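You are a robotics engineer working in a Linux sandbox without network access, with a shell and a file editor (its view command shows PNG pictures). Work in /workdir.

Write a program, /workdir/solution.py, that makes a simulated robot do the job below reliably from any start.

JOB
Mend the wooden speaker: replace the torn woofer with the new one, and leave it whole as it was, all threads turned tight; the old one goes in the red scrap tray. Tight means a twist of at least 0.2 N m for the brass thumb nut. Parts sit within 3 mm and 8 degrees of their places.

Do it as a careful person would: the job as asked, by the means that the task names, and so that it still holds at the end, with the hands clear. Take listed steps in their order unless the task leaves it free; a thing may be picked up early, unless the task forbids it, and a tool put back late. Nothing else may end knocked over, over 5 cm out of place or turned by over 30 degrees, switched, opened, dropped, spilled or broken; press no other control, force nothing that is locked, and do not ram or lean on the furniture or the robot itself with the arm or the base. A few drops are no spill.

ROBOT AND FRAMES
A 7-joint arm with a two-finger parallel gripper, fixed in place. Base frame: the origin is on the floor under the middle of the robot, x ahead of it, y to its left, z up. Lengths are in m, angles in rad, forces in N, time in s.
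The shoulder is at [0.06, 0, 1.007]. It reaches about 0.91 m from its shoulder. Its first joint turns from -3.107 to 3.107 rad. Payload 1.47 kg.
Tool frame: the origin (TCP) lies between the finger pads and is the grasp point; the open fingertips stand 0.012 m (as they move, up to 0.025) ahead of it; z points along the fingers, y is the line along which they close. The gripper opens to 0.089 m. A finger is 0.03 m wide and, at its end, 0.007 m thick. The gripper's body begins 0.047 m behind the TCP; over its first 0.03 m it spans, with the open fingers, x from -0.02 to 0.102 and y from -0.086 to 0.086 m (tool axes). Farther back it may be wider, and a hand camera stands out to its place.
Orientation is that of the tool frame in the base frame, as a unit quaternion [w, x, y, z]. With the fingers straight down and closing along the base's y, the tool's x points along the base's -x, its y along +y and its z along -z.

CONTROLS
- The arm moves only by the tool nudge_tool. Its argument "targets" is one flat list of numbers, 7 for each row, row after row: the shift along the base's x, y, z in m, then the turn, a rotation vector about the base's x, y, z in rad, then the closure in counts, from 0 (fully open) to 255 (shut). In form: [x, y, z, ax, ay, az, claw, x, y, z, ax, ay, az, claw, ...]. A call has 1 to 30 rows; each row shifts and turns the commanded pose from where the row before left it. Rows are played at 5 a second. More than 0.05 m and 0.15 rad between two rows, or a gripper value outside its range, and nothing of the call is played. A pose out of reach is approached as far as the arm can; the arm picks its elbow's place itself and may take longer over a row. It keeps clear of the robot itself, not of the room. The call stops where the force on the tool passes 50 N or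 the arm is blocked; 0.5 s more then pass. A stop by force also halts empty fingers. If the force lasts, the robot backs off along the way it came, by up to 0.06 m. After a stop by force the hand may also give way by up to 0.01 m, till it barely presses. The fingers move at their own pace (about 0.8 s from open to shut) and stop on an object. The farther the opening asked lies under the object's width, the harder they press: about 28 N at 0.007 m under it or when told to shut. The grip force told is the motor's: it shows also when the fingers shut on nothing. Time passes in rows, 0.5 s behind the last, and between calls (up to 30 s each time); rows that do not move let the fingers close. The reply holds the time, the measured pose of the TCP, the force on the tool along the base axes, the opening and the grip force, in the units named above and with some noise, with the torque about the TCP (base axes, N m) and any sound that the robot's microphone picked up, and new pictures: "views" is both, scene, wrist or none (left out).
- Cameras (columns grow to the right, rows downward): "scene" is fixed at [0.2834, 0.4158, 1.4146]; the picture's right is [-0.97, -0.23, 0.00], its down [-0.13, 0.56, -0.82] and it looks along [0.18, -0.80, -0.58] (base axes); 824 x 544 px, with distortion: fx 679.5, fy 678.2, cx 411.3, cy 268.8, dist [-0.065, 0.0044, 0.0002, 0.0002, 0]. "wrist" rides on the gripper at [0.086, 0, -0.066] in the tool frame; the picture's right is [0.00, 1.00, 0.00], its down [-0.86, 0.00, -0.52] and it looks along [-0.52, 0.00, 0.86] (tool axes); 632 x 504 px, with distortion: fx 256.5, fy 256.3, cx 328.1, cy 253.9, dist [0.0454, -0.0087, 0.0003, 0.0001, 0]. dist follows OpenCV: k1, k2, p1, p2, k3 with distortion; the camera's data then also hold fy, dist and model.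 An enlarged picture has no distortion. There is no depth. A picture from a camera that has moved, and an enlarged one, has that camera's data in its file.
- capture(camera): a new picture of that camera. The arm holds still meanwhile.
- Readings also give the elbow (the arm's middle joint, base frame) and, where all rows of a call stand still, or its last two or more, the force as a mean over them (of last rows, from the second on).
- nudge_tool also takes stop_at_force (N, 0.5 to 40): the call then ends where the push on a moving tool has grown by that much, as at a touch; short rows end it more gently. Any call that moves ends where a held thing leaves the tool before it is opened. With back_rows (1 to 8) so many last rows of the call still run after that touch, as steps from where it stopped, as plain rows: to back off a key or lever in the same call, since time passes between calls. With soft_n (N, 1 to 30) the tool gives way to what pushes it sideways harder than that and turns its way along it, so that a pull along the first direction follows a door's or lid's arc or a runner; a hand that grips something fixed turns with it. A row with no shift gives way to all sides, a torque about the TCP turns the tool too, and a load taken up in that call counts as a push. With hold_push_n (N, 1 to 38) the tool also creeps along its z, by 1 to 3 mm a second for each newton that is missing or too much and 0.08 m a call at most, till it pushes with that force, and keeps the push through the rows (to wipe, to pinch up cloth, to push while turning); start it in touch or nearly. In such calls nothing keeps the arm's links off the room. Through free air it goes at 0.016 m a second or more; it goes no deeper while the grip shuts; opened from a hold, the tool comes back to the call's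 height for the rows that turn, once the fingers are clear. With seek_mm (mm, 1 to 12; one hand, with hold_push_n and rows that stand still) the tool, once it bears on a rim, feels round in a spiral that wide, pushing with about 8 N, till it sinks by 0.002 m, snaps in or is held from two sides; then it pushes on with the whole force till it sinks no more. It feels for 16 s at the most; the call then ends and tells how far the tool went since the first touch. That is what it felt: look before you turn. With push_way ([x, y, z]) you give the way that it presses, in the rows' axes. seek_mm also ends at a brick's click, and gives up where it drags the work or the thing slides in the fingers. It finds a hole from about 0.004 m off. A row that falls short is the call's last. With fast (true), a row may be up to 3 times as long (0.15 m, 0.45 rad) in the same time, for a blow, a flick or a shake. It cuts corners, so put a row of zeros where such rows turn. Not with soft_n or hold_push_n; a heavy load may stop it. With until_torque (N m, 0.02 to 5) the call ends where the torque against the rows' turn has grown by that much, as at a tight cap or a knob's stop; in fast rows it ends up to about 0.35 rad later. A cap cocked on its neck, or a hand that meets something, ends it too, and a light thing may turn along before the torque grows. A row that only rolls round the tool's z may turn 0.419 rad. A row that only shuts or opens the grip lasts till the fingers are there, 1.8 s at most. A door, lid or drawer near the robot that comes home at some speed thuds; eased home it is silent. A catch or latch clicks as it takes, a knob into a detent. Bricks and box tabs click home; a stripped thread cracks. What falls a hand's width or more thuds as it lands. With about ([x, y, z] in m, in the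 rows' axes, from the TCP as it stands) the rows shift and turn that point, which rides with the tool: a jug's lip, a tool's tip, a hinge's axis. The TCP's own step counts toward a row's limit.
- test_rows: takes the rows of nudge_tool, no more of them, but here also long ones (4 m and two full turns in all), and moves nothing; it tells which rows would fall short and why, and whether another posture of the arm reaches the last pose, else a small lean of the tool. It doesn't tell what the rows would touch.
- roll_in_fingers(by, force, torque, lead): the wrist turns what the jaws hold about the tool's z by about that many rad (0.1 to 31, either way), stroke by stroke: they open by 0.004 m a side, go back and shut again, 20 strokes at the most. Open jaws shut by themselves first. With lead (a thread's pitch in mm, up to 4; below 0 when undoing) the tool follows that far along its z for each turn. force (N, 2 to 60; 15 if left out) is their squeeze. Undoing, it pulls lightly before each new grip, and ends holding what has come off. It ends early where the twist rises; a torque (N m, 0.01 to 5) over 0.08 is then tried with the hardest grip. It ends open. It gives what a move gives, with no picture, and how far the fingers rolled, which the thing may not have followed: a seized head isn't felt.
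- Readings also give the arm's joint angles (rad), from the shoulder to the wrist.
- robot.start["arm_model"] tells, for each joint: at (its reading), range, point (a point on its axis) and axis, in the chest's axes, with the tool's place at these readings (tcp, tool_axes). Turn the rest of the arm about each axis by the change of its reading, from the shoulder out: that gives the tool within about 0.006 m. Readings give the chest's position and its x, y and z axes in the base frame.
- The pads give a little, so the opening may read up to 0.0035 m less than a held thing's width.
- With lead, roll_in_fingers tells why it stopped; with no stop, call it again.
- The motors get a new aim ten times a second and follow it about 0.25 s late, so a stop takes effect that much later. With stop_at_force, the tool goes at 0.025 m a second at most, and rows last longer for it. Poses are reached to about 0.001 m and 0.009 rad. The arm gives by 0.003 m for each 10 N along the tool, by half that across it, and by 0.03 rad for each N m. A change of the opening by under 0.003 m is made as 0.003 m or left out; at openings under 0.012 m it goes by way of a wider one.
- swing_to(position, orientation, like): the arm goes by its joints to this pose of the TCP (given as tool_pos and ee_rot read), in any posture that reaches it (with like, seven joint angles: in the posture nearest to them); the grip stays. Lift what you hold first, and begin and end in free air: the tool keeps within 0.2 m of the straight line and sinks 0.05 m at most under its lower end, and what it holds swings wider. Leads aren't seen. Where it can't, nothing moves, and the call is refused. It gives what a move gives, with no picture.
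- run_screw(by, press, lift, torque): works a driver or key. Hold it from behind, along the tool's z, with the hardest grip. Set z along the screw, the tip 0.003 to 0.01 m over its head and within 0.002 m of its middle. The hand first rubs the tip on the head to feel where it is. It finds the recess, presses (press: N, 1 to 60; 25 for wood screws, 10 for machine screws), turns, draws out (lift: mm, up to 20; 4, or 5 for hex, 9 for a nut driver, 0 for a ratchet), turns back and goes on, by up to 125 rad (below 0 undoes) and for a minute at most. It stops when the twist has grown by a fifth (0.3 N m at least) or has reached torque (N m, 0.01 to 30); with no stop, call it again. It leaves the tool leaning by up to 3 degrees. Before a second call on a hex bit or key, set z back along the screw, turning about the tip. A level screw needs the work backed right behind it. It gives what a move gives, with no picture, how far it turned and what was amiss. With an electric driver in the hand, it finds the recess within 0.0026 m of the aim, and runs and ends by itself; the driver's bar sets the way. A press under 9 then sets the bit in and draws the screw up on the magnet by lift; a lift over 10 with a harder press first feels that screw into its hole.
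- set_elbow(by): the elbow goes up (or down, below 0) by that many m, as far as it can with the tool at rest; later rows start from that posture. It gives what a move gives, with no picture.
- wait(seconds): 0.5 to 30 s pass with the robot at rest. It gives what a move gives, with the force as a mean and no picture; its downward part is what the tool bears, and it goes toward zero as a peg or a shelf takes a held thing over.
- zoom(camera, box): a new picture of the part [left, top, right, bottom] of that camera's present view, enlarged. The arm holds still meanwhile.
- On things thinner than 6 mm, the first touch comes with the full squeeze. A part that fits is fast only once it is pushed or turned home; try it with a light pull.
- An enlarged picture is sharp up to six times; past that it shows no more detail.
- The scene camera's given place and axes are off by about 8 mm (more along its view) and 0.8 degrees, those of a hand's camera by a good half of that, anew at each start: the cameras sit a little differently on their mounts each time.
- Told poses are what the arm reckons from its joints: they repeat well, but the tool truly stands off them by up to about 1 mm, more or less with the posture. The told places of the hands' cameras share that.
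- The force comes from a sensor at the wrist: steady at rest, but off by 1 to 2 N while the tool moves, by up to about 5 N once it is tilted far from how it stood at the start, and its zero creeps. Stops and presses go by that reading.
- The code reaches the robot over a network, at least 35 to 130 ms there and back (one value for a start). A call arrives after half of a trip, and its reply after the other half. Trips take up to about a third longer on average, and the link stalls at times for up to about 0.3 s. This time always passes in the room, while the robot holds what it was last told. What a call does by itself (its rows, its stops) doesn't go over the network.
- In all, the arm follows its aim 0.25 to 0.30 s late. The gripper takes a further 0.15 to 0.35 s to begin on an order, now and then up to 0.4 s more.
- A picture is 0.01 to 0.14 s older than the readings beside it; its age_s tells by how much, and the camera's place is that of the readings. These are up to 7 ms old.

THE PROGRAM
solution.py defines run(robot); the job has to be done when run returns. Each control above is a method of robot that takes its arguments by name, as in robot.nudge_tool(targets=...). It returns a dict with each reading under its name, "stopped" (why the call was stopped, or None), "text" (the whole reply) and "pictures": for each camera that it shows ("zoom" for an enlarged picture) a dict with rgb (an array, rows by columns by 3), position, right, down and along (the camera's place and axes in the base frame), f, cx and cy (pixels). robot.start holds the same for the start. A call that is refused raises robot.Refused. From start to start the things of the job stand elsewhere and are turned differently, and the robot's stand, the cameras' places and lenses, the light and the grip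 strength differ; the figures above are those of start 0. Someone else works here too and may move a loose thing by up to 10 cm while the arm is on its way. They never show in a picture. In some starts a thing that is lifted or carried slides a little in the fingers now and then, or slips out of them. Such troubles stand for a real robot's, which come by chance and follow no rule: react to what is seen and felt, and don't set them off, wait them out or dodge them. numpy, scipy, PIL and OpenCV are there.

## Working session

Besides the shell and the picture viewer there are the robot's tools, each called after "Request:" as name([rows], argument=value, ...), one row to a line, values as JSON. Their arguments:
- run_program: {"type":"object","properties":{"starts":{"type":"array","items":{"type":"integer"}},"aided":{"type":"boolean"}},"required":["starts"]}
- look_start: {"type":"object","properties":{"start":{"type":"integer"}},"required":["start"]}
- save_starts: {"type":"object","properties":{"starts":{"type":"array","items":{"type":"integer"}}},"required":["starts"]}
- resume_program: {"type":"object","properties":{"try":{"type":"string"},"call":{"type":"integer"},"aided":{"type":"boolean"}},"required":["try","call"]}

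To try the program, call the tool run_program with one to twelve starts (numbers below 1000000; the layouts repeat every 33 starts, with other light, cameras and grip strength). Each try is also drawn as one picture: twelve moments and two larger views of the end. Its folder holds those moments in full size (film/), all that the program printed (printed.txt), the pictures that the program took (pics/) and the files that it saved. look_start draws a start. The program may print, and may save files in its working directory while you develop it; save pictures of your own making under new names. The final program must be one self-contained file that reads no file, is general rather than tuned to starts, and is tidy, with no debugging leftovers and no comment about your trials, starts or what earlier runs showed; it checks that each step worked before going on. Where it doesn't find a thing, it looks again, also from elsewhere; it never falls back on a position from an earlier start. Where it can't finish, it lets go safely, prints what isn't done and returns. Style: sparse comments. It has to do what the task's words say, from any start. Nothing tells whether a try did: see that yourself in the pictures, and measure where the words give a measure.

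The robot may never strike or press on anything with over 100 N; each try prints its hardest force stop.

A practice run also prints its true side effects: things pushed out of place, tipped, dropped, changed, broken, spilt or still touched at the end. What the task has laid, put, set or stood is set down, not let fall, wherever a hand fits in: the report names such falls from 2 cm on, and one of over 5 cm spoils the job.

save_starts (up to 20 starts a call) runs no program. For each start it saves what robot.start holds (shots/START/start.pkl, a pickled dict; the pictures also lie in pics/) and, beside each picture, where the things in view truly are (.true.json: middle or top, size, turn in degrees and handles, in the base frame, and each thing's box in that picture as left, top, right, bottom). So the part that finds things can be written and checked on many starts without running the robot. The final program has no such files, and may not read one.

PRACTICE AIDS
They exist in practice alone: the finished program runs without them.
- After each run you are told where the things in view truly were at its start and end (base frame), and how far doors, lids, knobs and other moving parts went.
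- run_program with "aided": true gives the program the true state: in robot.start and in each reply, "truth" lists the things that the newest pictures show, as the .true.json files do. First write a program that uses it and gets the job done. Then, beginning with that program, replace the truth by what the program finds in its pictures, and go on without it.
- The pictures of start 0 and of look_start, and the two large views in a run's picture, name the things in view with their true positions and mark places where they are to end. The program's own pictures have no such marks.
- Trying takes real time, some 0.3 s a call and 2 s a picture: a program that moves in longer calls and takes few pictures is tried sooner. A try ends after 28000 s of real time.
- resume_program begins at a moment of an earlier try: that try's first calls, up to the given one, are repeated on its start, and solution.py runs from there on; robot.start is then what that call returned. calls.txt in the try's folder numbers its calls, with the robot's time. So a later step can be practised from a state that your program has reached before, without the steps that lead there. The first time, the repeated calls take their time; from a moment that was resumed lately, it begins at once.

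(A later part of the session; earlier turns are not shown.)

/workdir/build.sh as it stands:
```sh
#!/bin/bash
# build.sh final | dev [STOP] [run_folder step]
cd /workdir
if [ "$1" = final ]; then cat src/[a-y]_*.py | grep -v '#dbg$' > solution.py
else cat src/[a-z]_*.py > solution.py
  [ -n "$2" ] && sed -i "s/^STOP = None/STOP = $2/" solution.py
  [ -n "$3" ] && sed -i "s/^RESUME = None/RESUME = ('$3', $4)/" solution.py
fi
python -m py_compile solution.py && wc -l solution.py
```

Request:
run_program(starts=[132,133,134,135,136,137,138,139,140,141,142,143])

```text
start 132: the program ran to its end; ended at 1040 s after 539 calls; force stops 0; side effects: none; picture: runs/033_start132/film.png
truly, at the start (base frame, m): speaker cabinet middle [0.344, -0.394, 0.796], turned -88.0 degrees; woofer middle [0.614, -0.435, 0.774], turned -86.0 degrees; clamp ring middle [0.343, -0.358, 0.832], turned -88.0 degrees; brass thumb nut middle [0.274, -0.36, 0.845], turned -88.0 degrees; brass thumb nut middle [0.412, -0.356, 0.845], turned -88.0 degrees; red terminal cap middle [0.327, -0.437, 0.836], turned -88.0 degrees; black terminal cap middle [0.363, -0.436, 0.836], turned -88.0 degrees; wire guard middle [0.344, -0.394, 0.852], turned -88.0 degrees; torn woofer middle [0.343, -0.375, 0.806], turned -88.0 degrees; scrap tray top [0.56, -0.145, 0.744], turned -90.0 degrees; red scrap tray middle [0.56, -0.145, 0.755], turned -90.0 degrees
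truly, at the end (base frame, m): speaker cabinet middle [0.344, -0.394, 0.796], turned -88.0 degrees; woofer middle [0.343, -0.375, 0.806], turned -88.0 degrees; clamp ring middle [0.343, -0.358, 0.832], turned -89.0 degrees; brass thumb nut middle [0.274, -0.36, 0.845], turned 144.0 degrees; brass thumb nut middle [0.412, -0.356, 0.845], turned -89.0 degrees; red terminal cap middle [0.327, -0.437, 0.836], turned -82.0 degrees; black terminal cap middle [0.363, -0.436, 0.836], turned -70.0 degrees; wire guard middle [0.344, -0.394, 0.852], turned -88.0 degrees; torn woofer middle [0.56, -0.146, 0.778], turned -90.0 degrees; scrap tray top [0.56, -0.145, 0.744], turned -90.0 degrees; red scrap tray middle [0.56, -0.145, 0.755], turned -90.0 degrees

start 133: the program ran to its end; ended at 1080 s after 556 calls; force stops 0; side effects: none; picture: runs/033_start133/film.png
truly, at the start (base frame, m): speaker cabinet middle [0.594, 0.079, 0.796], turned -43.0 degrees; woofer middle [0.864, 0.179, 0.774], turned -115.0 degrees; clamp ring middle [0.568, 0.104, 0.832], turned -43.0 degrees; brass thumb nut middle [0.521, 0.053, 0.845], turned -43.0 degrees; brass thumb nut middle [0.615, 0.154, 0.845], turned -43.0 degrees; red terminal cap middle [0.613, 0.037, 0.836], turned -43.0 degrees; black terminal cap middle [0.637, 0.064, 0.836], turned -43.0 degrees; wire guard middle [0.594, 0.079, 0.852], turned -43.0 degrees; torn woofer middle [0.58, 0.092, 0.806], turned -43.0 degrees; scrap tray top [0.569, 0.364, 0.744], turned -45.0 degrees; red scrap tray middle [0.569, 0.364, 0.755], turned -45.0 degrees
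truly, at the end (base frame, m): speaker cabinet middle [0.594, 0.079, 0.796], turned -43.0 degrees; woofer middle [0.58, 0.092, 0.806], turned -43.0 degrees; clamp ring middle [0.568, 0.103, 0.832], turned -43.0 degrees; brass thumb nut middle [0.521, 0.053, 0.845], turned -45.0 degrees; brass thumb nut middle [0.614, 0.154, 0.845], turned -40.0 degrees; red terminal cap middle [0.613, 0.037, 0.836], turned -32.0 degrees; black terminal cap middle [0.637, 0.064, 0.836], turned -42.0 degrees; wire guard middle [0.594, 0.079, 0.852], turned -43.0 degrees; torn woofer middle [0.569, 0.365, 0.778], turned -45.0 degrees; scrap tray top [0.569, 0.364, 0.744], turned -45.0 degrees; red scrap tray middle [0.569, 0.364, 0.755], turned -45.0 degrees

start 134: the program ran to its end; ended at 1051 s after 541 calls; force stops 0; side effects: none; picture: runs/033_start134/film.png
truly, at the start (base frame, m): speaker cabinet middle [0.663, 0.144, 0.796], turned -45.0 degrees; woofer middle [0.843, 0.012, 0.774], turned 23.0 degrees; clamp ring middle [0.637, 0.169, 0.832], turned -45.0 degrees; brass thumb nut middle [0.588, 0.12, 0.845], turned -45.0 degrees; brass thumb nut middle [0.685, 0.218, 0.845], turned -45.0 degrees; red terminal cap middle [0.68, 0.101, 0.836], turned -45.0 degrees; black terminal cap middle [0.705, 0.127, 0.836], turned -45.0 degrees; wire guard middle [0.663, 0.144, 0.852], turned -45.0 degrees; torn woofer middle [0.649, 0.157, 0.806], turned -45.0 degrees; scrap tray top [0.498, 0.364, 0.744], turned -45.0 degrees; red scrap tray middle [0.498, 0.364, 0.755], turned -45.0 degrees
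truly, at the end (base frame, m): speaker cabinet middle [0.662, 0.144, 0.796], turned -45.0 degrees; woofer middle [0.649, 0.157, 0.806], turned -45.0 degrees; clamp ring middle [0.636, 0.168, 0.832], turned -45.0 degrees; brass thumb nut middle [0.588, 0.12, 0.845], turned -36.0 degrees; brass thumb nut middle [0.685, 0.218, 0.845], turned -50.0 degrees; red terminal cap middle [0.68, 0.101, 0.836], turned -59.0 degrees; black terminal cap middle [0.705, 0.127, 0.836], turned 5.0 degrees; wire guard middle [0.662, 0.144, 0.852], turned -45.0 degrees; torn woofer middle [0.498, 0.365, 0.778], turned -45.0 degrees; scrap tray top [0.498, 0.364, 0.744], turned -45.0 degrees; speaker leaflet middle [0.754, 0.433, 0.873], turned -37.0 degrees; red scrap tray middle [0.498, 0.364, 0.755], turned -45.0 degrees; body sleeve middle [0.926, -0.106, 0.775], turned -45.0 degrees

start 135: the program ran to its end; ended at 1284 s after 619 calls; force stops 0; side effects: none; picture: runs/033_start135/film.png
truly, at the start (base frame, m): speaker cabinet middle [0.589, 0.055, 0.796], turned -41.0 degrees; woofer middle [0.839, 0.168, 0.774], turned 29.0 degrees; clamp ring middle [0.562, 0.079, 0.832], turned -41.0 degrees; brass thumb nut middle [0.517, 0.027, 0.845], turned -41.0 degrees; brass thumb nut middle [0.607, 0.131, 0.845], turned -41.0 degrees; red terminal cap middle [0.609, 0.014, 0.836], turned -41.0 degrees; black terminal cap middle [0.633, 0.041, 0.836], turned -41.0 degrees; wire guard middle [0.589, 0.055, 0.852], turned -41.0 degrees; torn woofer middle [0.574, 0.068, 0.806], turned -41.0 degrees; scrap tray top [0.64, 0.294, 0.744], turned -45.0 degrees
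truly, at the end (base frame, m): speaker cabinet middle [0.589, 0.055, 0.796], turned -41.0 degrees; woofer middle [0.575, 0.068, 0.806], turned -41.0 degrees; clamp ring middle [0.562, 0.079, 0.832], turned 138.0 degrees; brass thumb nut middle [0.516, 0.027, 0.845], turned -52.0 degrees; brass thumb nut middle [0.607, 0.131, 0.845], turned 132.0 degrees; red terminal cap middle [0.608, 0.014, 0.836], turned -36.0 degrees; black terminal cap middle [0.632, 0.041, 0.836], turned -35.0 degrees; wire guard middle [0.589, 0.055, 0.852], turned -41.0 degrees; torn woofer middle [0.64, 0.294, 0.778], turned -45.0 degrees; scrap tray top [0.64, 0.294, 0.744], turned -45.0 degrees; red scrap tray middle [0.64, 0.294, 0.755], turned -45.0 degrees
the new woofer is not where it was; trying again
the hand was stopped on its way; trying again

start 136: the program ran to its end; ended at 1416 s after 667 calls; force stops 0; side effects: none; picture: runs/033_start136/film.png
truly, at the start (base frame, m): speaker cabinet middle [0.442, 0.134, 0.796], turned -45.0 degrees; woofer middle [0.696, 0.072, 0.774], turned 120.0 degrees; clamp ring middle [0.417, 0.16, 0.832], turned -45.0 degrees; brass thumb nut middle [0.368, 0.111, 0.845], turned -45.0 degrees; brass thumb nut middle [0.466, 0.208, 0.845], turned -45.0 degrees; red terminal cap middle [0.459, 0.091, 0.836], turned -45.0 degrees; black terminal cap middle [0.485, 0.117, 0.836], turned -45.0 degrees; wire guard middle [0.442, 0.134, 0.852], turned -45.0 degrees; torn woofer middle [0.429, 0.148, 0.806], turned -45.0 degrees; scrap tray top [0.498, 0.364, 0.744], turned -45.0 degrees; red scrap tray middle [0.498, 0.364, 0.755], turned -45.0 degrees
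truly, at the end (base frame, m): speaker cabinet middle [0.442, 0.134, 0.796], turned -45.0 degrees; woofer middle [0.428, 0.148, 0.806], turned -45.0 degrees; clamp ring middle [0.417, 0.16, 0.832], turned -46.0 degrees; brass thumb nut middle [0.367, 0.111, 0.845], turned -73.0 degrees; brass thumb nut middle [0.465, 0.208, 0.845], turned -160.0 degrees; red terminal cap middle [0.459, 0.091, 0.836], turned -45.0 degrees; black terminal cap middle [0.484, 0.117, 0.836], turned -130.0 degrees; wire guard middle [0.442, 0.134, 0.852], turned -45.0 degrees; torn woofer middle [0.497, 0.362, 0.778], turned -45.0 degrees; scrap tray top [0.498, 0.364, 0.744], turned -45.0 degrees; red scrap tray middle [0.498, 0.364, 0.755], turned -45.0 degrees
a thumb nut does not come tight; trying again
a thumb nut does not come tight; trying again

start 137: the program ran to its end; ended at 1157 s after 586 calls; force stops 0; side effects: none; picture: runs/033_start137/film.png
truly, at the start (base frame, m): speaker cabinet middle [0.573, 0.089, 0.796], turned -39.0 degrees; woofer middle [0.875, 0.101, 0.774], turned -156.0 degrees; clamp ring middle [0.545, 0.112, 0.832], turned -39.0 degrees; brass thumb nut middle [0.502, 0.058, 0.845], turned -39.0 degrees; brass thumb nut middle [0.588, 0.166, 0.845], turned -39.0 degrees; red terminal cap middle [0.594, 0.049, 0.836], turned -39.0 degrees; black terminal cap middle [0.617, 0.077, 0.836], turned -39.0 degrees; wire guard middle [0.573, 0.089, 0.852], turned -39.0 degrees; torn woofer middle [0.558, 0.101, 0.806], turned -39.0 degrees; scrap tray top [0.64, 0.294, 0.744], turned -45.0 degrees
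truly, at the end (base frame, m): speaker cabinet middle [0.572, 0.089, 0.796], turned -39.0 degrees; woofer middle [0.557, 0.102, 0.806], turned -39.0 degrees; clamp ring middle [0.544, 0.111, 0.832], turned -38.0 degrees; brass thumb nut middle [0.501, 0.058, 0.845], turned -74.0 degrees; brass thumb nut middle [0.587, 0.165, 0.845], turned -30.0 degrees; red terminal cap middle [0.594, 0.049, 0.836], turned -28.0 degrees; black terminal cap middle [0.616, 0.077, 0.836], turned 157.0 degrees; wire guard middle [0.572, 0.089, 0.852], turned -39.0 degrees; torn woofer middle [0.64, 0.294, 0.778], turned -45.0 degrees; red scrap tray middle [0.64, 0.294, 0.755], turned -45.0 degrees

start 138: the program ran to its end; ended at 1130 s after 591 calls; force stops 0; side effects: none; picture: runs/033_start138/film.png
truly, at the start (base frame, m): speaker cabinet middle [0.536, 0.113, 0.796], turned -56.0 degrees; woofer middle [0.787, -0.051, 0.774], turned 107.0 degrees; clamp ring middle [0.516, 0.143, 0.832], turned -56.0 degrees; brass thumb nut middle [0.459, 0.104, 0.845], turned -56.0 degrees; brass thumb nut middle [0.573, 0.181, 0.845], turned -56.0 degrees; red terminal cap middle [0.545, 0.068, 0.836], turned -56.0 degrees; black terminal cap middle [0.574, 0.088, 0.836], turned -56.0 degrees; wire guard middle [0.536, 0.113, 0.852], turned -56.0 degrees; torn woofer middle [0.525, 0.129, 0.806], turned -56.0 degrees; scrap tray top [0.675, 0.274, 0.744], turned -60.0 degrees
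truly, at the end (base frame, m): speaker cabinet middle [0.536, 0.113, 0.796], turned -56.0 degrees; woofer middle [0.525, 0.129, 0.806], turned -56.0 degrees; clamp ring middle [0.515, 0.142, 0.832], turned -56.0 degrees; brass thumb nut middle [0.458, 0.104, 0.845], turned -106.0 degrees; brass thumb nut middle [0.572, 0.181, 0.845], turned -60.0 degrees; red terminal cap middle [0.544, 0.068, 0.836], turned -76.0 degrees; black terminal cap middle [0.574, 0.088, 0.836], turned -51.0 degrees; wire guard middle [0.536, 0.113, 0.852], turned -56.0 degrees; torn woofer middle [0.675, 0.275, 0.778], turned -60.0 degrees; scrap tray top [0.675, 0.274, 0.744], turned -60.0 degrees; red scrap tray middle [0.675, 0.274, 0.755], turned -60.0 degrees

start 139: the program ran to its end; ended at 1123 s after 561 calls; force stops 0; side effects: none; picture: runs/033_start139/film.png
truly, at the start (base frame, m): speaker cabinet middle [0.606, 0.048, 0.796], turned -44.0 degrees; woofer middle [0.831, 0.188, 0.774], turned 43.0 degrees; clamp ring middle [0.581, 0.073, 0.832], turned -44.0 degrees; brass thumb nut middle [0.532, 0.024, 0.845], turned -44.0 degrees; brass thumb nut middle [0.629, 0.122, 0.845], turned -44.0 degrees; red terminal cap middle [0.624, 0.006, 0.836], turned -44.0 degrees; black terminal cap middle [0.649, 0.031, 0.836], turned -44.0 degrees; wire guard middle [0.606, 0.048, 0.852], turned -44.0 degrees; torn woofer middle [0.592, 0.062, 0.806], turned -44.0 degrees; scrap tray top [0.64, 0.294, 0.744], turned -45.0 degrees
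truly, at the end (base frame, m): speaker cabinet middle [0.606, 0.048, 0.796], turned -44.0 degrees; woofer middle [0.592, 0.061, 0.806], turned -44.0 degrees; clamp ring middle [0.58, 0.073, 0.832], turned -44.0 degrees; brass thumb nut middle [0.532, 0.023, 0.845], turned -69.0 degrees; brass thumb nut middle [0.629, 0.122, 0.845], turned 113.0 degrees; red terminal cap middle [0.624, 0.006, 0.836], turned -25.0 degrees; black terminal cap middle [0.649, 0.031, 0.836], turned -32.0 degrees; wire guard middle [0.606, 0.048, 0.852], turned -44.0 degrees; torn woofer middle [0.64, 0.294, 0.778], turned -44.0 degrees; scrap tray top [0.64, 0.294, 0.744], turned -45.0 degrees; red scrap tray middle [0.64, 0.294, 0.755], turned -45.0 degrees

start 140: the program ran to its end; ended at 2952 s after 1306 calls; force stops 0; side effects: none; picture: runs/033_start140/film.png
truly, at the start (base frame, m): speaker cabinet middle [0.674, 0.044, 0.796], turned -42.0 degrees; woofer middle [0.918, 0.083, 0.774], turned 162.0 degrees; clamp ring middle [0.647, 0.067, 0.832], turned -42.0 degrees; brass thumb nut middle [0.602, 0.016, 0.845], turned -42.0 degrees; brass thumb nut middle [0.693, 0.119, 0.845], turned -42.0 degrees; red terminal cap middle [0.694, 0.002, 0.836], turned -42.0 degrees; black terminal cap middle [0.718, 0.029, 0.836], turned -42.0 degrees; wire guard middle [0.674, 0.044, 0.852], turned -42.0 degrees; torn woofer middle [0.66, 0.056, 0.806], turned -42.0 degrees; scrap tray top [0.64, 0.364, 0.744], turned -45.0 degrees; red scrap tray middle [0.64, 0.364, 0.755], turned -45.0 degrees
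truly, at the end (base frame, m): speaker cabinet middle [0.674, 0.043, 0.796], turned -41.0 degrees; woofer middle [0.66, 0.056, 0.806], turned -41.0 degrees; clamp ring middle [0.647, 0.067, 0.832], turned -42.0 degrees; brass thumb nut middle [0.601, 0.015, 0.845], turned -105.0 degrees; brass thumb nut middle [0.692, 0.119, 0.845], turned -64.0 degrees; red terminal cap middle [0.693, 0.002, 0.836], turned 180.0 degrees; black terminal cap middle [0.717, 0.029, 0.836], turned -56.0 degrees; wire guard middle [0.674, 0.043, 0.852], turned -41.0 degrees; torn woofer middle [0.64, 0.365, 0.778], turned -45.0 degrees; scrap tray top [0.64, 0.364, 0.744], turned -45.0 degrees; red scrap tray middle [0.64, 0.364, 0.755], turned -45.0 degrees
the thumb nut did not come down where it should; trying again
the hand was stopped on its way; trying again
the fingers missed the red cap; trying again
the red cap does not stay upright; trying again
the red cap does not stay upright; trying again
the red cap does not stay upright; trying again

start 141: the program ran to its end; ended at 1212 s after 623 calls; force stops 0; side effects: none; picture: runs/033_start141/film.png
truly, at the start (base frame, m): speaker cabinet middle [0.617, 0.042, 0.796], turned -44.0 degrees; woofer middle [0.861, 0.12, 0.774], turned 58.0 degrees; clamp ring middle [0.591, 0.068, 0.832], turned -44.0 degrees; brass thumb nut middle [0.543, 0.018, 0.845], turned -44.0 degrees; brass thumb nut middle [0.639, 0.117, 0.845], turned -44.0 degrees; red terminal cap middle [0.634, 0.0, 0.836], turned -44.0 degrees; black terminal cap middle [0.659, 0.026, 0.836], turned -44.0 degrees; wire guard middle [0.617, 0.042, 0.852], turned -44.0 degrees; torn woofer middle [0.603, 0.056, 0.806], turned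 -44.0 degrees; scrap tray top [0.64, 0.293, 0.744], turned -45.0 degrees; blue channel board middle [0.38, 0.54, 0.756], turned -45.0 degrees; red scrap tray middle [0.64, 0.293, 0.755], turned -45.0 degrees; green channel board middle [0.334, 0.585, 0.756], turned -45.0 degrees; needle meter middle [0.449, 0.619, 0.751], turned -45.0 degrees; yellow fader cap middle [0.399, 0.655, 0.746], turned -45.0 degrees
truly, at the end (base frame, m): speaker cabinet middle [0.616, 0.042, 0.796], turned -44.0 degrees; woofer middle [0.603, 0.056, 0.806], turned -44.0 degrees; clamp ring middle [0.59, 0.067, 0.832], turned -44.0 degrees; brass thumb nut middle [0.542, 0.018, 0.845], turned -69.0 degrees; brass thumb nut middle [0.639, 0.117, 0.845], turned -30.0 degrees; red terminal cap middle [0.634, 0.0, 0.836], turned -44.0 degrees; black terminal cap middle [0.659, 0.026, 0.836], turned -33.0 degrees; wire guard middle [0.616, 0.042, 0.852], turned -44.0 degrees; torn woofer middle [0.64, 0.294, 0.778], turned -45.0 degrees; scrap tray top [0.64, 0.293, 0.744], turned -45.0 degrees; red scrap tray middle [0.64, 0.293, 0.755], turned -45.0 degrees
the torn woofer did not come along; trying again
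the new woofer is not where it was; trying again

start 142: the program ran to its end; ended at 1092 s after 552 calls; force stops 0; side effects: none; picture: runs/033_start142/film.png
truly, at the start (base frame, m): speaker cabinet middle [0.584, 0.2, 0.796], turned -51.0 degrees; woofer middle [0.792, 0.057, 0.774], turned 173.0 degrees; clamp ring middle [0.562, 0.228, 0.832], turned -51.0 degrees; brass thumb nut middle [0.508, 0.185, 0.845], turned -51.0 degrees; brass thumb nut middle [0.616, 0.271, 0.845], turned -51.0 degrees; red terminal cap middle [0.597, 0.156, 0.836], turned -51.0 degrees; black terminal cap middle [0.625, 0.178, 0.836], turned -51.0 degrees; wire guard middle [0.584, 0.2, 0.852], turned -51.0 degrees; torn woofer middle [0.572, 0.215, 0.806], turned -51.0 degrees; scrap tray top [0.605, 0.47, 0.744], turned -45.0 degrees
truly, at the end (base frame, m): speaker cabinet middle [0.584, 0.2, 0.796], turned -51.0 degrees; woofer middle [0.572, 0.215, 0.806], turned -51.0 degrees; clamp ring middle [0.561, 0.227, 0.832], turned -51.0 degrees; brass thumb nut middle [0.507, 0.184, 0.845], turned -34.0 degrees; brass thumb nut middle [0.615, 0.271, 0.845], turned -110.0 degrees; red terminal cap middle [0.596, 0.156, 0.836], turned -26.0 degrees; black terminal cap middle [0.624, 0.178, 0.836], turned -27.0 degrees; wire guard middle [0.584, 0.2, 0.852], turned -51.0 degrees; torn woofer middle [0.604, 0.471, 0.778], turned -45.0 degrees; scrap tray top [0.605, 0.47, 0.744], turned -45.0 degrees; red scrap tray middle [0.605, 0.47, 0.755], turned -45.0 degrees

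start 143: the program ran to its end; ended at 1066 s after 556 calls; force stops 0; side effects: none; picture: runs/033_start143/film.png
truly, at the start (base frame, m): speaker cabinet middle [0.607, 0.118, 0.796], turned -50.0 degrees; woofer middle [0.792, 0.292, 0.774], turned 172.0 degrees; clamp ring middle [0.584, 0.146, 0.832], turned -50.0 degrees; brass thumb nut middle [0.532, 0.101, 0.845], turned -50.0 degrees; brass thumb nut middle [0.637, 0.19, 0.845], turned -50.0 degrees; red terminal cap middle [0.621, 0.075, 0.836], turned -50.0 degrees; black terminal cap middle [0.648, 0.098, 0.836], turned -50.0 degrees; wire guard middle [0.607, 0.118, 0.852], turned -50.0 degrees; torn woofer middle [0.595, 0.133, 0.806], turned -50.0 degrees; scrap tray top [0.569, 0.435, 0.744], turned -45.0 degrees
truly, at the end (base frame, m): speaker cabinet middle [0.607, 0.118, 0.796], turned -50.0 degrees; woofer middle [0.594, 0.134, 0.806], turned -50.0 degrees; clamp ring middle [0.584, 0.145, 0.832], turned -50.0 degrees; brass thumb nut middle [0.531, 0.101, 0.845], turned -165.0 degrees; brass thumb nut middle [0.636, 0.19, 0.845], turned -53.0 degrees; red terminal cap middle [0.621, 0.074, 0.836], turned -44.0 degrees; black terminal cap middle [0.648, 0.098, 0.836], turned 106.0 degrees; wire guard middle [0.607, 0.118, 0.852], turned -50.0 degrees; torn woofer middle [0.569, 0.435, 0.778], turned -45.0 degrees; scrap tray top [0.569, 0.435, 0.744], turned -45.0 degrees; red scrap tray middle [0.569, 0.435, 0.755], turned -45.0 degrees
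```

View /workdir/runs/033_start140/film.png

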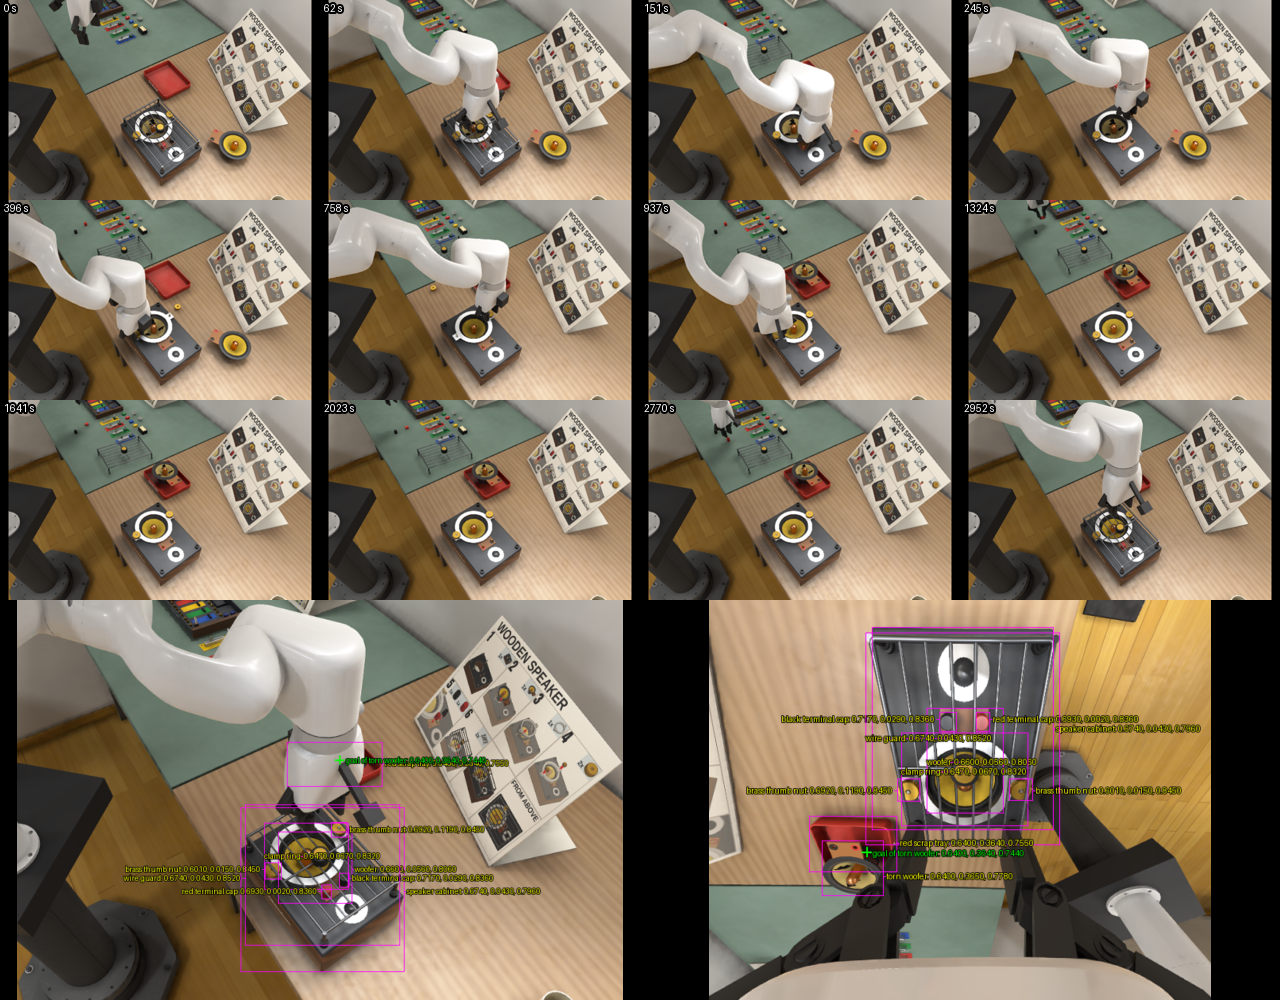

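```bash
cd /workdir && cp solution.py final_033.py && ./build.sh dev
```

```text
2047 solution.py
```

Request:
run_program(starts=[135,136,140,144,145,146,147,148,149,150,151,152], aided=true)

```text
start 135: the program ran to its end; ended at 1175 s after 598 calls; force stops 0; side effects: none; picture: runs/034_start135/film.png
truly, at the start (base frame, m): speaker cabinet middle [0.589, 0.055, 0.796], turned -41.0 degrees; woofer middle [0.839, 0.168, 0.774], turned 29.0 degrees; clamp ring middle [0.562, 0.079, 0.832], turned -41.0 degrees; brass thumb nut middle [0.517, 0.027, 0.845], turned -41.0 degrees; brass thumb nut middle [0.607, 0.131, 0.845], turned -41.0 degrees; red terminal cap middle [0.609, 0.014, 0.836], turned -41.0 degrees; black terminal cap middle [0.633, 0.041, 0.836], turned -41.0 degrees; wire guard middle [0.589, 0.055, 0.852], turned -41.0 degrees; torn woofer middle [0.574, 0.068, 0.806], turned -41.0 degrees; scrap tray top [0.64, 0.294, 0.744], turned -45.0 degrees
truly, at the end (base frame, m): speaker cabinet middle [0.589, 0.055, 0.796], turned -41.0 degrees; woofer middle [0.574, 0.068, 0.806], turned -41.0 degrees; clamp ring middle [0.562, 0.079, 0.832], turned -41.0 degrees; brass thumb nut middle [0.516, 0.027, 0.845], turned -24.0 degrees; brass thumb nut middle [0.607, 0.131, 0.845], turned 135.0 degrees; red terminal cap middle [0.609, 0.014, 0.836], turned -36.0 degrees; black terminal cap middle [0.632, 0.041, 0.836], turned -22.0 degrees; wire guard middle [0.589, 0.055, 0.852], turned -41.0 degrees; torn woofer middle [0.64, 0.294, 0.778], turned -45.0 degrees; scrap tray top [0.64, 0.294, 0.744], turned -45.0 degrees; red scrap tray middle [0.64, 0.294, 0.755], turned -45.0 degrees
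the hand was stopped on its way; trying again
done

start 136: the program ran to its end; ended at 1091 s after 542 calls; force stops 0; side effects: none; picture: runs/034_start136/film.png
truly, at the start (base frame, m): speaker cabinet middle [0.442, 0.134, 0.796], turned -45.0 degrees; woofer middle [0.696, 0.072, 0.774], turned 120.0 degrees; clamp ring middle [0.417, 0.16, 0.832], turned -45.0 degrees; brass thumb nut middle [0.368, 0.111, 0.845], turned -45.0 degrees; brass thumb nut middle [0.466, 0.208, 0.845], turned -45.0 degrees; red terminal cap middle [0.459, 0.091, 0.836], turned -45.0 degrees; black terminal cap middle [0.485, 0.117, 0.836], turned -45.0 degrees; wire guard middle [0.442, 0.134, 0.852], turned -45.0 degrees; torn woofer middle [0.429, 0.148, 0.806], turned -45.0 degrees; scrap tray top [0.498, 0.364, 0.744], turned -45.0 degrees; red scrap tray middle [0.498, 0.364, 0.755], turned -45.0 degrees
truly, at the end (base frame, m): speaker cabinet middle [0.442, 0.134, 0.796], turned -45.0 degrees; woofer middle [0.428, 0.147, 0.806], turned -45.0 degrees; clamp ring middle [0.417, 0.159, 0.832], turned -46.0 degrees; brass thumb nut middle [0.368, 0.111, 0.845], turned -49.0 degrees; brass thumb nut middle [0.466, 0.208, 0.845], turned -92.0 degrees; red terminal cap middle [0.459, 0.091, 0.836], turned -50.0 degrees; black terminal cap middle [0.485, 0.117, 0.836], turned -129.0 degrees; wire guard middle [0.442, 0.134, 0.852], turned -45.0 degrees; torn woofer middle [0.499, 0.364, 0.778], turned -45.0 degrees; scrap tray top [0.498, 0.364, 0.744], turned -45.0 degrees; red scrap tray middle [0.498, 0.364, 0.755], turned -45.0 degrees
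the wire guard is not where it was; trying again
done

start 140: the program ran to its end; ended at 1397 s after 642 calls; force stops 0; side effects: none; picture: runs/034_start140/film.png
truly, at the start (base frame, m): speaker cabinet middle [0.674, 0.044, 0.796], turned -42.0 degrees; woofer middle [0.918, 0.083, 0.774], turned 162.0 degrees; clamp ring middle [0.647, 0.067, 0.832], turned -42.0 degrees; brass thumb nut middle [0.602, 0.016, 0.845], turned -42.0 degrees; brass thumb nut middle [0.693, 0.119, 0.845], turned -42.0 degrees; red terminal cap middle [0.694, 0.002, 0.836], turned -42.0 degrees; black terminal cap middle [0.718, 0.029, 0.836], turned -42.0 degrees; wire guard middle [0.674, 0.044, 0.852], turned -42.0 degrees; torn woofer middle [0.66, 0.056, 0.806], turned -42.0 degrees; scrap tray top [0.64, 0.364, 0.744], turned -45.0 degrees; red scrap tray middle [0.64, 0.364, 0.755], turned -45.0 degrees
truly, at the end (base frame, m): speaker cabinet middle [0.674, 0.043, 0.796], turned -41.0 degrees; woofer middle [0.66, 0.057, 0.806], turned -42.0 degrees; clamp ring middle [0.646, 0.067, 0.832], turned -42.0 degrees; brass thumb nut middle [0.601, 0.015, 0.845], turned -71.0 degrees; brass thumb nut middle [0.693, 0.119, 0.845], turned -1.0 degrees; red terminal cap middle [0.694, 0.002, 0.836], turned -118.0 degrees; black terminal cap middle [0.717, 0.029, 0.836], turned 133.0 degrees; wire guard middle [0.674, 0.043, 0.852], turned -41.0 degrees; torn woofer middle [0.64, 0.364, 0.778], turned -45.0 degrees; scrap tray top [0.64, 0.364, 0.744], turned -45.0 degrees; red scrap tray middle [0.64, 0.364, 0.755], turned -45.0 degrees
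the hand was stopped on its way; trying again
the torn woofer did not come along; trying again
done

start 144: the program ran to its end; ended at 1368 s after 728 calls; force stops 0; side effects: none; picture: runs/034_start144/film.png
truly, at the start (base frame, m): speaker cabinet middle [0.563, 0.103, 0.796], turned -52.0 degrees; woofer middle [0.895, -0.003, 0.774], turned 39.0 degrees; clamp ring middle [0.541, 0.131, 0.832], turned -52.0 degrees; brass thumb nut middle [0.486, 0.089, 0.845], turned -52.0 degrees; brass thumb nut middle [0.596, 0.173, 0.845], turned -52.0 degrees; red terminal cap middle [0.574, 0.058, 0.836], turned -52.0 degrees; black terminal cap middle [0.603, 0.08, 0.836], turned -52.0 degrees; wire guard middle [0.563, 0.103, 0.852], turned -52.0 degrees; torn woofer middle [0.551, 0.118, 0.806], turned -52.0 degrees; scrap tray top [0.64, 0.293, 0.744], turned -45.0 degrees; blue channel board middle [0.38, 0.54, 0.756], turned -45.0 degrees; green channel board middle [0.334, 0.585, 0.756], turned -45.0 degrees; red scrap tray middle [0.64, 0.293, 0.755], turned -45.0 degrees; needle meter middle [0.449, 0.619, 0.751], turned -45.0 degrees; yellow fader cap middle [0.399, 0.655, 0.746], turned -45.0 degrees
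truly, at the end (base frame, m): speaker cabinet middle [0.562, 0.103, 0.796], turned -53.0 degrees; woofer middle [0.552, 0.118, 0.806], turned -53.0 degrees; clamp ring middle [0.542, 0.131, 0.832], turned -53.0 degrees; brass thumb nut middle [0.486, 0.089, 0.845], turned -8.0 degrees; brass thumb nut middle [0.595, 0.173, 0.845], turned -50.0 degrees; red terminal cap middle [0.574, 0.058, 0.836], turned -48.0 degrees; black terminal cap middle [0.602, 0.08, 0.836], turned -53.0 degrees; wire guard middle [0.562, 0.103, 0.852], turned -53.0 degrees; torn woofer middle [0.641, 0.294, 0.778], turned -45.0 degrees; scrap tray top [0.64, 0.293, 0.744], turned -45.0 degrees; red scrap tray middle [0.64, 0.293, 0.755], turned -45.0 degrees
the thumb nut is not where it was; trying again
done

start 145: the program ran to its end; ended at 1076 s after 598 calls; force stops 0; side effects: none; picture: runs/034_start145/film.png
truly, at the start (base frame, m): speaker cabinet middle [0.612, 0.009, 0.796], turned -30.0 degrees; woofer middle [0.824, 0.148, 0.774], turned -180.0 degrees; clamp ring middle [0.581, 0.027, 0.832], turned -30.0 degrees; brass thumb nut middle [0.546, -0.033, 0.845], turned -30.0 degrees; brass thumb nut middle [0.616, 0.087, 0.845], turned -30.0 degrees; red terminal cap middle [0.639, -0.028, 0.836], turned -30.0 degrees; black terminal cap middle [0.658, 0.003, 0.836], turned -30.0 degrees; wire guard middle [0.612, 0.009, 0.852], turned -30.0 degrees; torn woofer middle [0.595, 0.019, 0.806], turned -30.0 degrees; scrap tray top [0.534, 0.329, 0.744], turned -45.0 degrees; red scrap tray middle [0.534, 0.329, 0.755], turned -45.0 degrees; blue channel board middle [0.274, 0.575, 0.756], turned -45.0 degrees; green channel board middle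 [0.228, 0.62, 0.756], turned -45.0 degrees
truly, at the end (base frame, m): speaker cabinet middle [0.612, 0.009, 0.796], turned -30.0 degrees; woofer middle [0.595, 0.018, 0.806], turned -30.0 degrees; clamp ring middle [0.582, 0.027, 0.832], turned -30.0 degrees; brass thumb nut middle [0.546, -0.033, 0.845], turned -56.0 degrees; brass thumb nut middle [0.615, 0.087, 0.845], turned -14.0 degrees; red terminal cap middle [0.639, -0.028, 0.836], turned -65.0 degrees; black terminal cap middle [0.657, 0.003, 0.836], turned -44.0 degrees; wire guard middle [0.612, 0.009, 0.852], turned -30.0 degrees; torn woofer middle [0.535, 0.329, 0.778], turned -45.0 degrees; red scrap tray middle [0.534, 0.329, 0.755], turned -45.0 degrees; body sleeve middle [0.962, -0.141, 0.775], turned -45.0 degrees
done

start 146: the program ran to its end; ended at 1354 s after 656 calls; force stops 0; side effects: none; picture: runs/034_start146/film.png
truly, at the start (base frame, m): speaker cabinet middle [0.61, 0.124, 0.796], turned -57.0 degrees; woofer middle [0.83, 0.24, 0.774], turned -16.0 degrees; clamp ring middle [0.591, 0.154, 0.832], turned -57.0 degrees; brass thumb nut middle [0.533, 0.117, 0.845], turned -57.0 degrees; brass thumb nut middle [0.649, 0.192, 0.845], turned -57.0 degrees; red terminal cap middle [0.618, 0.079, 0.836], turned -57.0 degrees; black terminal cap middle [0.648, 0.098, 0.836], turned -57.0 degrees; wire guard middle [0.61, 0.124, 0.852], turned -57.0 degrees; torn woofer middle [0.6, 0.14, 0.806], turned -57.0 degrees; scrap tray top [0.569, 0.435, 0.744], turned -45.0 degrees; red scrap tray middle [0.569, 0.435, 0.755], turned -45.0 degrees
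truly, at the end (base frame, m): speaker cabinet middle [0.61, 0.124, 0.796], turned -57.0 degrees; woofer middle [0.599, 0.14, 0.806], turned -57.0 degrees; clamp ring middle [0.59, 0.154, 0.832], turned -57.0 degrees; brass thumb nut middle [0.532, 0.117, 0.845], turned -40.0 degrees; brass thumb nut middle [0.648, 0.192, 0.845], turned -54.0 degrees; red terminal cap middle [0.617, 0.079, 0.836], turned -57.0 degrees; black terminal cap middle [0.648, 0.098, 0.836], turned -32.0 degrees; wire guard middle [0.61, 0.124, 0.852], turned -57.0 degrees; torn woofer middle [0.57, 0.435, 0.778], turned -45.0 degrees; red scrap tray middle [0.569, 0.435, 0.755], turned -45.0 degrees
the black cap is not where it was; trying again
done

start 147: the program ran to its end; ended at 1120 s after 564 calls; force stops 0; side effects: none; picture: runs/034_start147/film.png
truly, at the start (base frame, m): speaker cabinet middle [0.66, -0.021, 0.796], turned -38.0 degrees; woofer middle [0.842, 0.152, 0.774], turned -138.0 degrees; clamp ring middle [0.631, 0.001, 0.832], turned -38.0 degrees; brass thumb nut middle [0.589, -0.053, 0.845], turned -38.0 degrees; brass thumb nut middle [0.674, 0.056, 0.845], turned -38.0 degrees; red terminal cap middle [0.682, -0.061, 0.836], turned -38.0 degrees; black terminal cap middle [0.704, -0.033, 0.836], turned -38.0 degrees; wire guard middle [0.66, -0.021, 0.852], turned -38.0 degrees; torn woofer middle [0.644, -0.009, 0.806], turned -38.0 degrees; scrap tray top [0.64, 0.294, 0.744], turned -45.0 degrees
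truly, at the end (base frame, m): speaker cabinet middle [0.659, -0.021, 0.796], turned -38.0 degrees; woofer middle [0.644, -0.01, 0.806], turned -38.0 degrees; clamp ring middle [0.631, 0.001, 0.832], turned -38.0 degrees; brass thumb nut middle [0.588, -0.054, 0.845], turned -57.0 degrees; brass thumb nut middle [0.673, 0.055, 0.845], turned -41.0 degrees; red terminal cap middle [0.681, -0.061, 0.836], turned -32.0 degrees; black terminal cap middle [0.703, -0.033, 0.836], turned -44.0 degrees; wire guard middle [0.659, -0.021, 0.852], turned -38.0 degrees; torn woofer middle [0.64, 0.294, 0.778], turned -45.0 degrees; scrap tray top [0.64, 0.294, 0.744], turned -45.0 degrees; red scrap tray middle [0.64, 0.294, 0.755], turned -45.0 degrees
done

start 148: the program ran to its end; ended at 1215 s after 624 calls; force stops 0; side effects: none; picture: runs/034_start148/film.png
truly, at the start (base frame, m): speaker cabinet middle [0.706, -0.045, 0.796], turned -27.0 degrees; woofer middle [0.802, 0.131, 0.774], turned 133.0 degrees; clamp ring middle [0.674, -0.029, 0.832], turned -27.0 degrees; brass thumb nut middle [0.643, -0.091, 0.845], turned -27.0 degrees; brass thumb nut middle [0.705, 0.033, 0.845], turned -27.0 degrees; red terminal cap middle [0.736, -0.08, 0.836], turned -27.0 degrees; black terminal cap middle [0.752, -0.048, 0.836], turned -27.0 degrees; wire guard middle [0.706, -0.045, 0.852], turned -27.0 degrees; torn woofer middle [0.689, -0.036, 0.806], turned -27.0 degrees; scrap tray top [0.64, 0.294, 0.744], turned -45.0 degrees
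truly, at the end (base frame, m): speaker cabinet middle [0.706, -0.045, 0.796], turned -27.0 degrees; woofer middle [0.689, -0.036, 0.806], turned -27.0 degrees; clamp ring middle [0.674, -0.029, 0.832], turned -28.0 degrees; brass thumb nut middle [0.643, -0.091, 0.845], turned -39.0 degrees; brass thumb nut middle [0.705, 0.032, 0.845], turned 69.0 degrees; red terminal cap middle [0.735, -0.08, 0.836], turned -27.0 degrees; black terminal cap middle [0.752, -0.048, 0.836], turned -57.0 degrees; wire guard middle [0.706, -0.045, 0.852], turned -27.0 degrees; torn woofer middle [0.64, 0.294, 0.778], turned -45.0 degrees; red scrap tray middle [0.64, 0.294, 0.755], turned -45.0 degrees; body sleeve middle [1.068, -0.177, 0.775], turned -45.0 degrees
the thumb nut is not where it was; trying again
done

start 149: the program ran to its end; ended at 1198 s after 643 calls; force stops 0; side effects: none; picture: runs/034_start149/film.png
truly, at the start (base frame, m): speaker cabinet middle [0.461, 0.43, 0.796], turned -5.0 degrees; woofer middle [0.54, 0.638, 0.774], turned 126.0 degrees; clamp ring middle [0.425, 0.433, 0.832], turned -5.0 degrees; brass thumb nut middle [0.419, 0.364, 0.845], turned -5.0 degrees; brass thumb nut middle [0.431, 0.501, 0.845], turned -5.0 degrees; red terminal cap middle [0.501, 0.408, 0.836], turned -5.0 degrees; black terminal cap middle [0.504, 0.444, 0.836], turned -5.0 degrees; wire guard middle [0.461, 0.43, 0.852], turned -5.0 degrees; torn woofer middle [0.441, 0.431, 0.806], turned -5.0 degrees; scrap tray top [0.195, 0.56, 0.744], turned 0.0 degrees
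truly, at the end (base frame, m): speaker cabinet middle [0.461, 0.429, 0.796], turned -5.0 degrees; woofer middle [0.442, 0.432, 0.806], turned -5.0 degrees; clamp ring middle [0.425, 0.433, 0.832], turned -5.0 degrees; brass thumb nut middle [0.419, 0.364, 0.845], turned -3.0 degrees; brass thumb nut middle [0.431, 0.501, 0.845], turned -8.0 degrees; red terminal cap middle [0.501, 0.408, 0.836], turned 156.0 degrees; black terminal cap middle [0.504, 0.444, 0.836], turned -4.0 degrees; wire guard middle [0.461, 0.429, 0.852], turned -5.0 degrees; torn woofer middle [0.196, 0.561, 0.778], turned 0.0 degrees; scrap tray top [0.195, 0.56, 0.744], turned 0.0 degrees; red scrap tray middle [0.195, 0.56, 0.755], turned 0.0 degrees; body sleeve middle [0.83, 0.53, 0.775], turned 0.0 degrees
the red cap is not where it was; trying again
done

start 150: the program ran to its end; ended at 1070 s after 568 calls; force stops 0; side effects: none; picture: runs/034_start150/film.png
truly, at the start (base frame, m): speaker cabinet middle [0.729, -0.025, 0.796], turned -18.0 degrees; woofer middle [0.894, 0.101, 0.774], turned -42.0 degrees; clamp ring middle [0.695, -0.014, 0.832], turned -18.0 degrees; brass thumb nut middle [0.673, -0.079, 0.845], turned -18.0 degrees; brass thumb nut middle [0.716, 0.052, 0.845], turned -18.0 degrees; red terminal cap middle [0.763, -0.055, 0.836], turned -18.0 degrees; black terminal cap middle [0.774, -0.021, 0.836], turned -18.0 degrees; wire guard middle [0.729, -0.025, 0.852], turned -18.0 degrees; torn woofer middle [0.71, -0.019, 0.806], turned -18.0 degrees; scrap tray top [0.605, 0.329, 0.744], turned -45.0 degrees
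truly, at the end (base frame, m): speaker cabinet middle [0.729, -0.025, 0.796], turned -18.0 degrees; woofer middle [0.71, -0.02, 0.806], turned -19.0 degrees; clamp ring middle [0.695, -0.014, 0.832], turned -18.0 degrees; brass thumb nut middle [0.673, -0.08, 0.845], turned 55.0 degrees; brass thumb nut middle [0.716, 0.052, 0.845], turned -14.0 degrees; red terminal cap middle [0.763, -0.056, 0.836], turned -11.0 degrees; black terminal cap middle [0.774, -0.021, 0.836], turned -18.0 degrees; wire guard middle [0.729, -0.025, 0.852], turned -18.0 degrees; torn woofer middle [0.605, 0.33, 0.778], turned -45.0 degrees; scrap tray top [0.605, 0.329, 0.744], turned -45.0 degrees
done

start 151: the program ran to its end; ended at 1196 s after 600 calls; force stops 0; side effects: none; picture: runs/034_start151/film.png
truly, at the start (base frame, m): speaker cabinet middle [0.681, -0.012, 0.796], turned -40.0 degrees; woofer middle [0.861, 0.093, 0.774], turned 77.0 degrees; clamp ring middle [0.653, 0.012, 0.832], turned -40.0 degrees; brass thumb nut middle [0.609, -0.041, 0.845], turned -40.0 degrees; brass thumb nut middle [0.698, 0.064, 0.845], turned -40.0 degrees; red terminal cap middle [0.702, -0.053, 0.836], turned -40.0 degrees; black terminal cap middle [0.725, -0.025, 0.836], turned -40.0 degrees; wire guard middle [0.681, -0.012, 0.852], turned -40.0 degrees; torn woofer middle [0.666, 0.001, 0.806], turned -40.0 degrees; scrap tray top [0.64, 0.294, 0.744], turned -45.0 degrees; red scrap tray middle [0.64, 0.294, 0.755], turned -45.0 degrees; blue channel board middle [0.38, 0.54, 0.756], turned -45.0 degrees
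truly, at the end (base frame, m): speaker cabinet middle [0.681, -0.012, 0.796], turned -40.0 degrees; woofer middle [0.666, 0.001, 0.806], turned -40.0 degrees; clamp ring middle [0.653, 0.011, 0.832], turned -40.0 degrees; brass thumb nut middle [0.609, -0.042, 0.845], turned -144.0 degrees; brass thumb nut middle [0.698, 0.064, 0.845], turned -40.0 degrees; red terminal cap middle [0.702, -0.053, 0.836], turned -25.0 degrees; black terminal cap middle [0.725, -0.025, 0.836], turned 116.0 degrees; wire guard middle [0.681, -0.012, 0.852], turned -40.0 degrees; torn woofer middle [0.641, 0.294, 0.778], turned -45.0 degrees; scrap tray top [0.64, 0.294, 0.744], turned -45.0 degrees; red scrap tray middle [0.64, 0.294, 0.755], turned -45.0 degrees
the hand was stopped on its way; trying again
done

start 152: the program ran to its end; ended at 1315 s after 673 calls; force stops 0; side effects: none; picture: runs/034_start152/film.png
truly, at the start (base frame, m): speaker cabinet middle [0.656, 0.002, 0.796], turned -47.0 degrees; woofer middle [0.897, 0.071, 0.774], turned 171.0 degrees; clamp ring middle [0.632, 0.029, 0.832], turned -47.0 degrees; brass thumb nut middle [0.581, -0.018, 0.845], turned -47.0 degrees; brass thumb nut middle [0.682, 0.076, 0.845], turned -47.0 degrees; red terminal cap middle [0.672, -0.041, 0.836], turned -47.0 degrees; black terminal cap middle [0.698, -0.016, 0.836], turned -47.0 degrees; wire guard middle [0.656, 0.002, 0.852], turned -47.0 degrees; torn woofer middle [0.643, 0.017, 0.806], turned -47.0 degrees; scrap tray top [0.64, 0.294, 0.744], turned -45.0 degrees
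truly, at the end (base frame, m): speaker cabinet middle [0.656, 0.002, 0.796], turned -47.0 degrees; woofer middle [0.644, 0.017, 0.806], turned -47.0 degrees; clamp ring middle [0.632, 0.029, 0.832], turned -47.0 degrees; brass thumb nut middle [0.581, -0.019, 0.845], turned -61.0 degrees; brass thumb nut middle [0.682, 0.076, 0.845], turned -59.0 degrees; red terminal cap middle [0.672, -0.041, 0.836], turned -66.0 degrees; black terminal cap middle [0.698, -0.016, 0.836], turned -52.0 degrees; wire guard middle [0.656, 0.002, 0.852], turned -47.0 degrees; torn woofer middle [0.641, 0.294, 0.778], turned -45.0 degrees; scrap tray top [0.64, 0.294, 0.744], turned -45.0 degrees; red scrap tray middle [0.64, 0.294, 0.755], turned -45.0 degrees
the red cap is not where it was; trying again
done
```

```bash
cd /workdir; ls runs/033_start140/pics | wc -l; ls runs/033_start140/pics | tail -4; cat runs/033_start140/pics/$(ls runs/033_start140/pics | grep json | tail -1) | tr -d ' \n' | cut -c1-600; echo; grep -n roll_in runs/033_start136/calls.txt; head -3 runs/033_start136/calls.txt; ls runs/033_start136; grep -h -B12 -A12 "does not come tight" runs/032_start70/log.txt | cut -c1-330
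```

```text
508
983_zoom.json
983_zoom.png
986_zoom.json
986_zoom.png
{"position":[0.0617,0.6682,0.9761],"right":[0.2926,0.9562,0.0012],"down":[0.8175,-0.2508,0.5184],"along":[0.496,-0.1507,-0.8552],"f":920.9,"cx":300.4,"cy":459.5,"age_s":0.031}

418:418 832.9 s roll_in_fingers
426:426 863.0 s roll_in_fingers
434:434 893.7 s roll_in_fingers
480:480 1023.8 s roll_in_fingers
488:488 1053.6 s roll_in_fingers
496:496 1083.7 s roll_in_fingers
542:542 1196.5 s roll_in_fingers
552:552 1243.1 s roll_in_fingers
562:562 1268.8 s roll_in_fingers
1 0.8 s nudge_tool
2 6.6 s nudge_tool
3 8.0 s set_elbow
calls.txt
film
film.png
pics
printed.txt
solution.py
 690  1634    ! roll_in_fingers the arm has no room for the strokes
 690  1634 tighten [366.5 110.1 865.3] w0.0252 F[-0.4 -0.4  0.4] T[ 0.05 -0.09 -0.08] j7 3.06 fingers rolled: 1.658 | strokes: 9 | stopped: the arm has no room for the strokes
 694  1637    settled 0.5 [0.21 -0.25 1.20 mm | -0.1 -0.1 0.0 deg]
 696  1640 pull True [-0.00 0.00 0.00 mm | -0.0 0.0 0.0 deg] w0.0252 F[-0.2  0.  -3. ] T[ 0.03 -0.1  -0.05] j7 3.06 
 698  1664    ! roll_in_fingers the arm has no room for the strokes
 698  1664 tighten [366.4 110.1 865.4] w0.0252 F[-0.4 -0.4  0.4] T[ 0.16  0.01 -0.05] j7 3.06 fingers rolled: 0.0 | strokes: 3 | stopped: the arm has no room for the strokes
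 702  1667    settled 0.5 [0.30 -0.28 1.10 mm | -0.2 -0.1 0.0 deg]
 704  1670 pull True [-0.03 -0.10 -0.00 mm | -0.0 0.0 -0.0 deg] w0.0252 F[-0.8 -0.4  0.1] T[-0.01 -0.11  0.02] j7 3.06 
 706  1694    ! roll_in_fingers the arm has no room for the strokes
 706  1694 tighten [366.4 110.  865.4] w0.0252 F[-0.8 -0.4  0.2] T[ 0.03 -0.14 -0.01] j7 3.07 fingers rolled: 0.0 | strokes: 3 | stopped: the arm has no room for the strokes
 710  1697    settled 0.5 [0.27 -0.38 1.10 mm | -0.2 0.0 0.1 deg]
 712  1700 pull True [-0.00 0.00 0.00 mm | 0.0 -0.0 -0.0 deg] w0.0252 F[ 0.  -0.1  0.4] T[ 0.16 -0.01 -0.08] j7 3.07 
 713  1701 RETRY a thumb nut does not come tight w0.0252 F[-0.9 -0.4  0.4] T[ 0.04 -0.02  0.  ] j7 3.07 
 718  1707    off course [-67.14 -2.03 50.30 mm | -0.2 0.3 -172.4 deg] [-0.27 -0.36  0.62  2.66  0.29  0.8   3.05]
 720  1713    swung [-0.03 -0.05 -50.00 mm | 0.1 0.0 0.1 deg] [ 0.32 -0.22  0.02  2.28  0.01  1.08 -0.  ]
 723  1715 locate cabinet (0.4403 0.1333 0.7402 y-45.1 t0.0) 0.78 [-0.51 -0.63 0.17 mm | -0.0 -0.0 0.1 deg] true-est [ 1.72  0.69 -0.67] yaw 0.1 tilt 0
 723  1715    cabinet [-0.31 -0.46 0.03 mm | -0.0 -0.0 -0.1 deg]
 733  1736 examine thumb nut [36.68 11.03 86.48] (0.3662 0.1099 0.8381 y-43.1 t1.4) 1.0 0.41 true-est [ 0.91  0.94 -0.13] yaw 70.1 tilt 0
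 743  1770 examine thumb nut [36.61 11.01 84.79] (0.3661 0.1099 0.8381 y-43.1 t1.2) 1.0 0.44 true-est [ 0.89  0.99 -0.1 ] yaw 70.1 tilt 0
 743  1770 sought 0.51
 745  1794    settled 1.0 [-0.27 -0.32 0.40 mm | 0.2 -0.2 -0.1 deg]
 746  1794 last look thumb nut [-0.47 -0.64 -0.34 mm | 0.0 -0.0 0.0 deg] 0.58 true-est [1.02 0.84 0.24] yaw 72.2 tilt 0
 746  1794    settled 1.0 [-0.27 -0.32 0.40 mm | 0.2 -0.2 -0.1 deg]
 748  1798    settled 0.7 [-0.27 -0.46 -0.30 mm | 0.2 0.3 -0.1 deg]
 749  1799 grasp thumb nut [-0.41 0.39 -0.20 mm | 0.2 0.3 -0.1 deg] 0.0 w0.0252 F[-2.1 -2.   0.5] T[ 0.06 -0.03  0.  ] j7 1.01 
```

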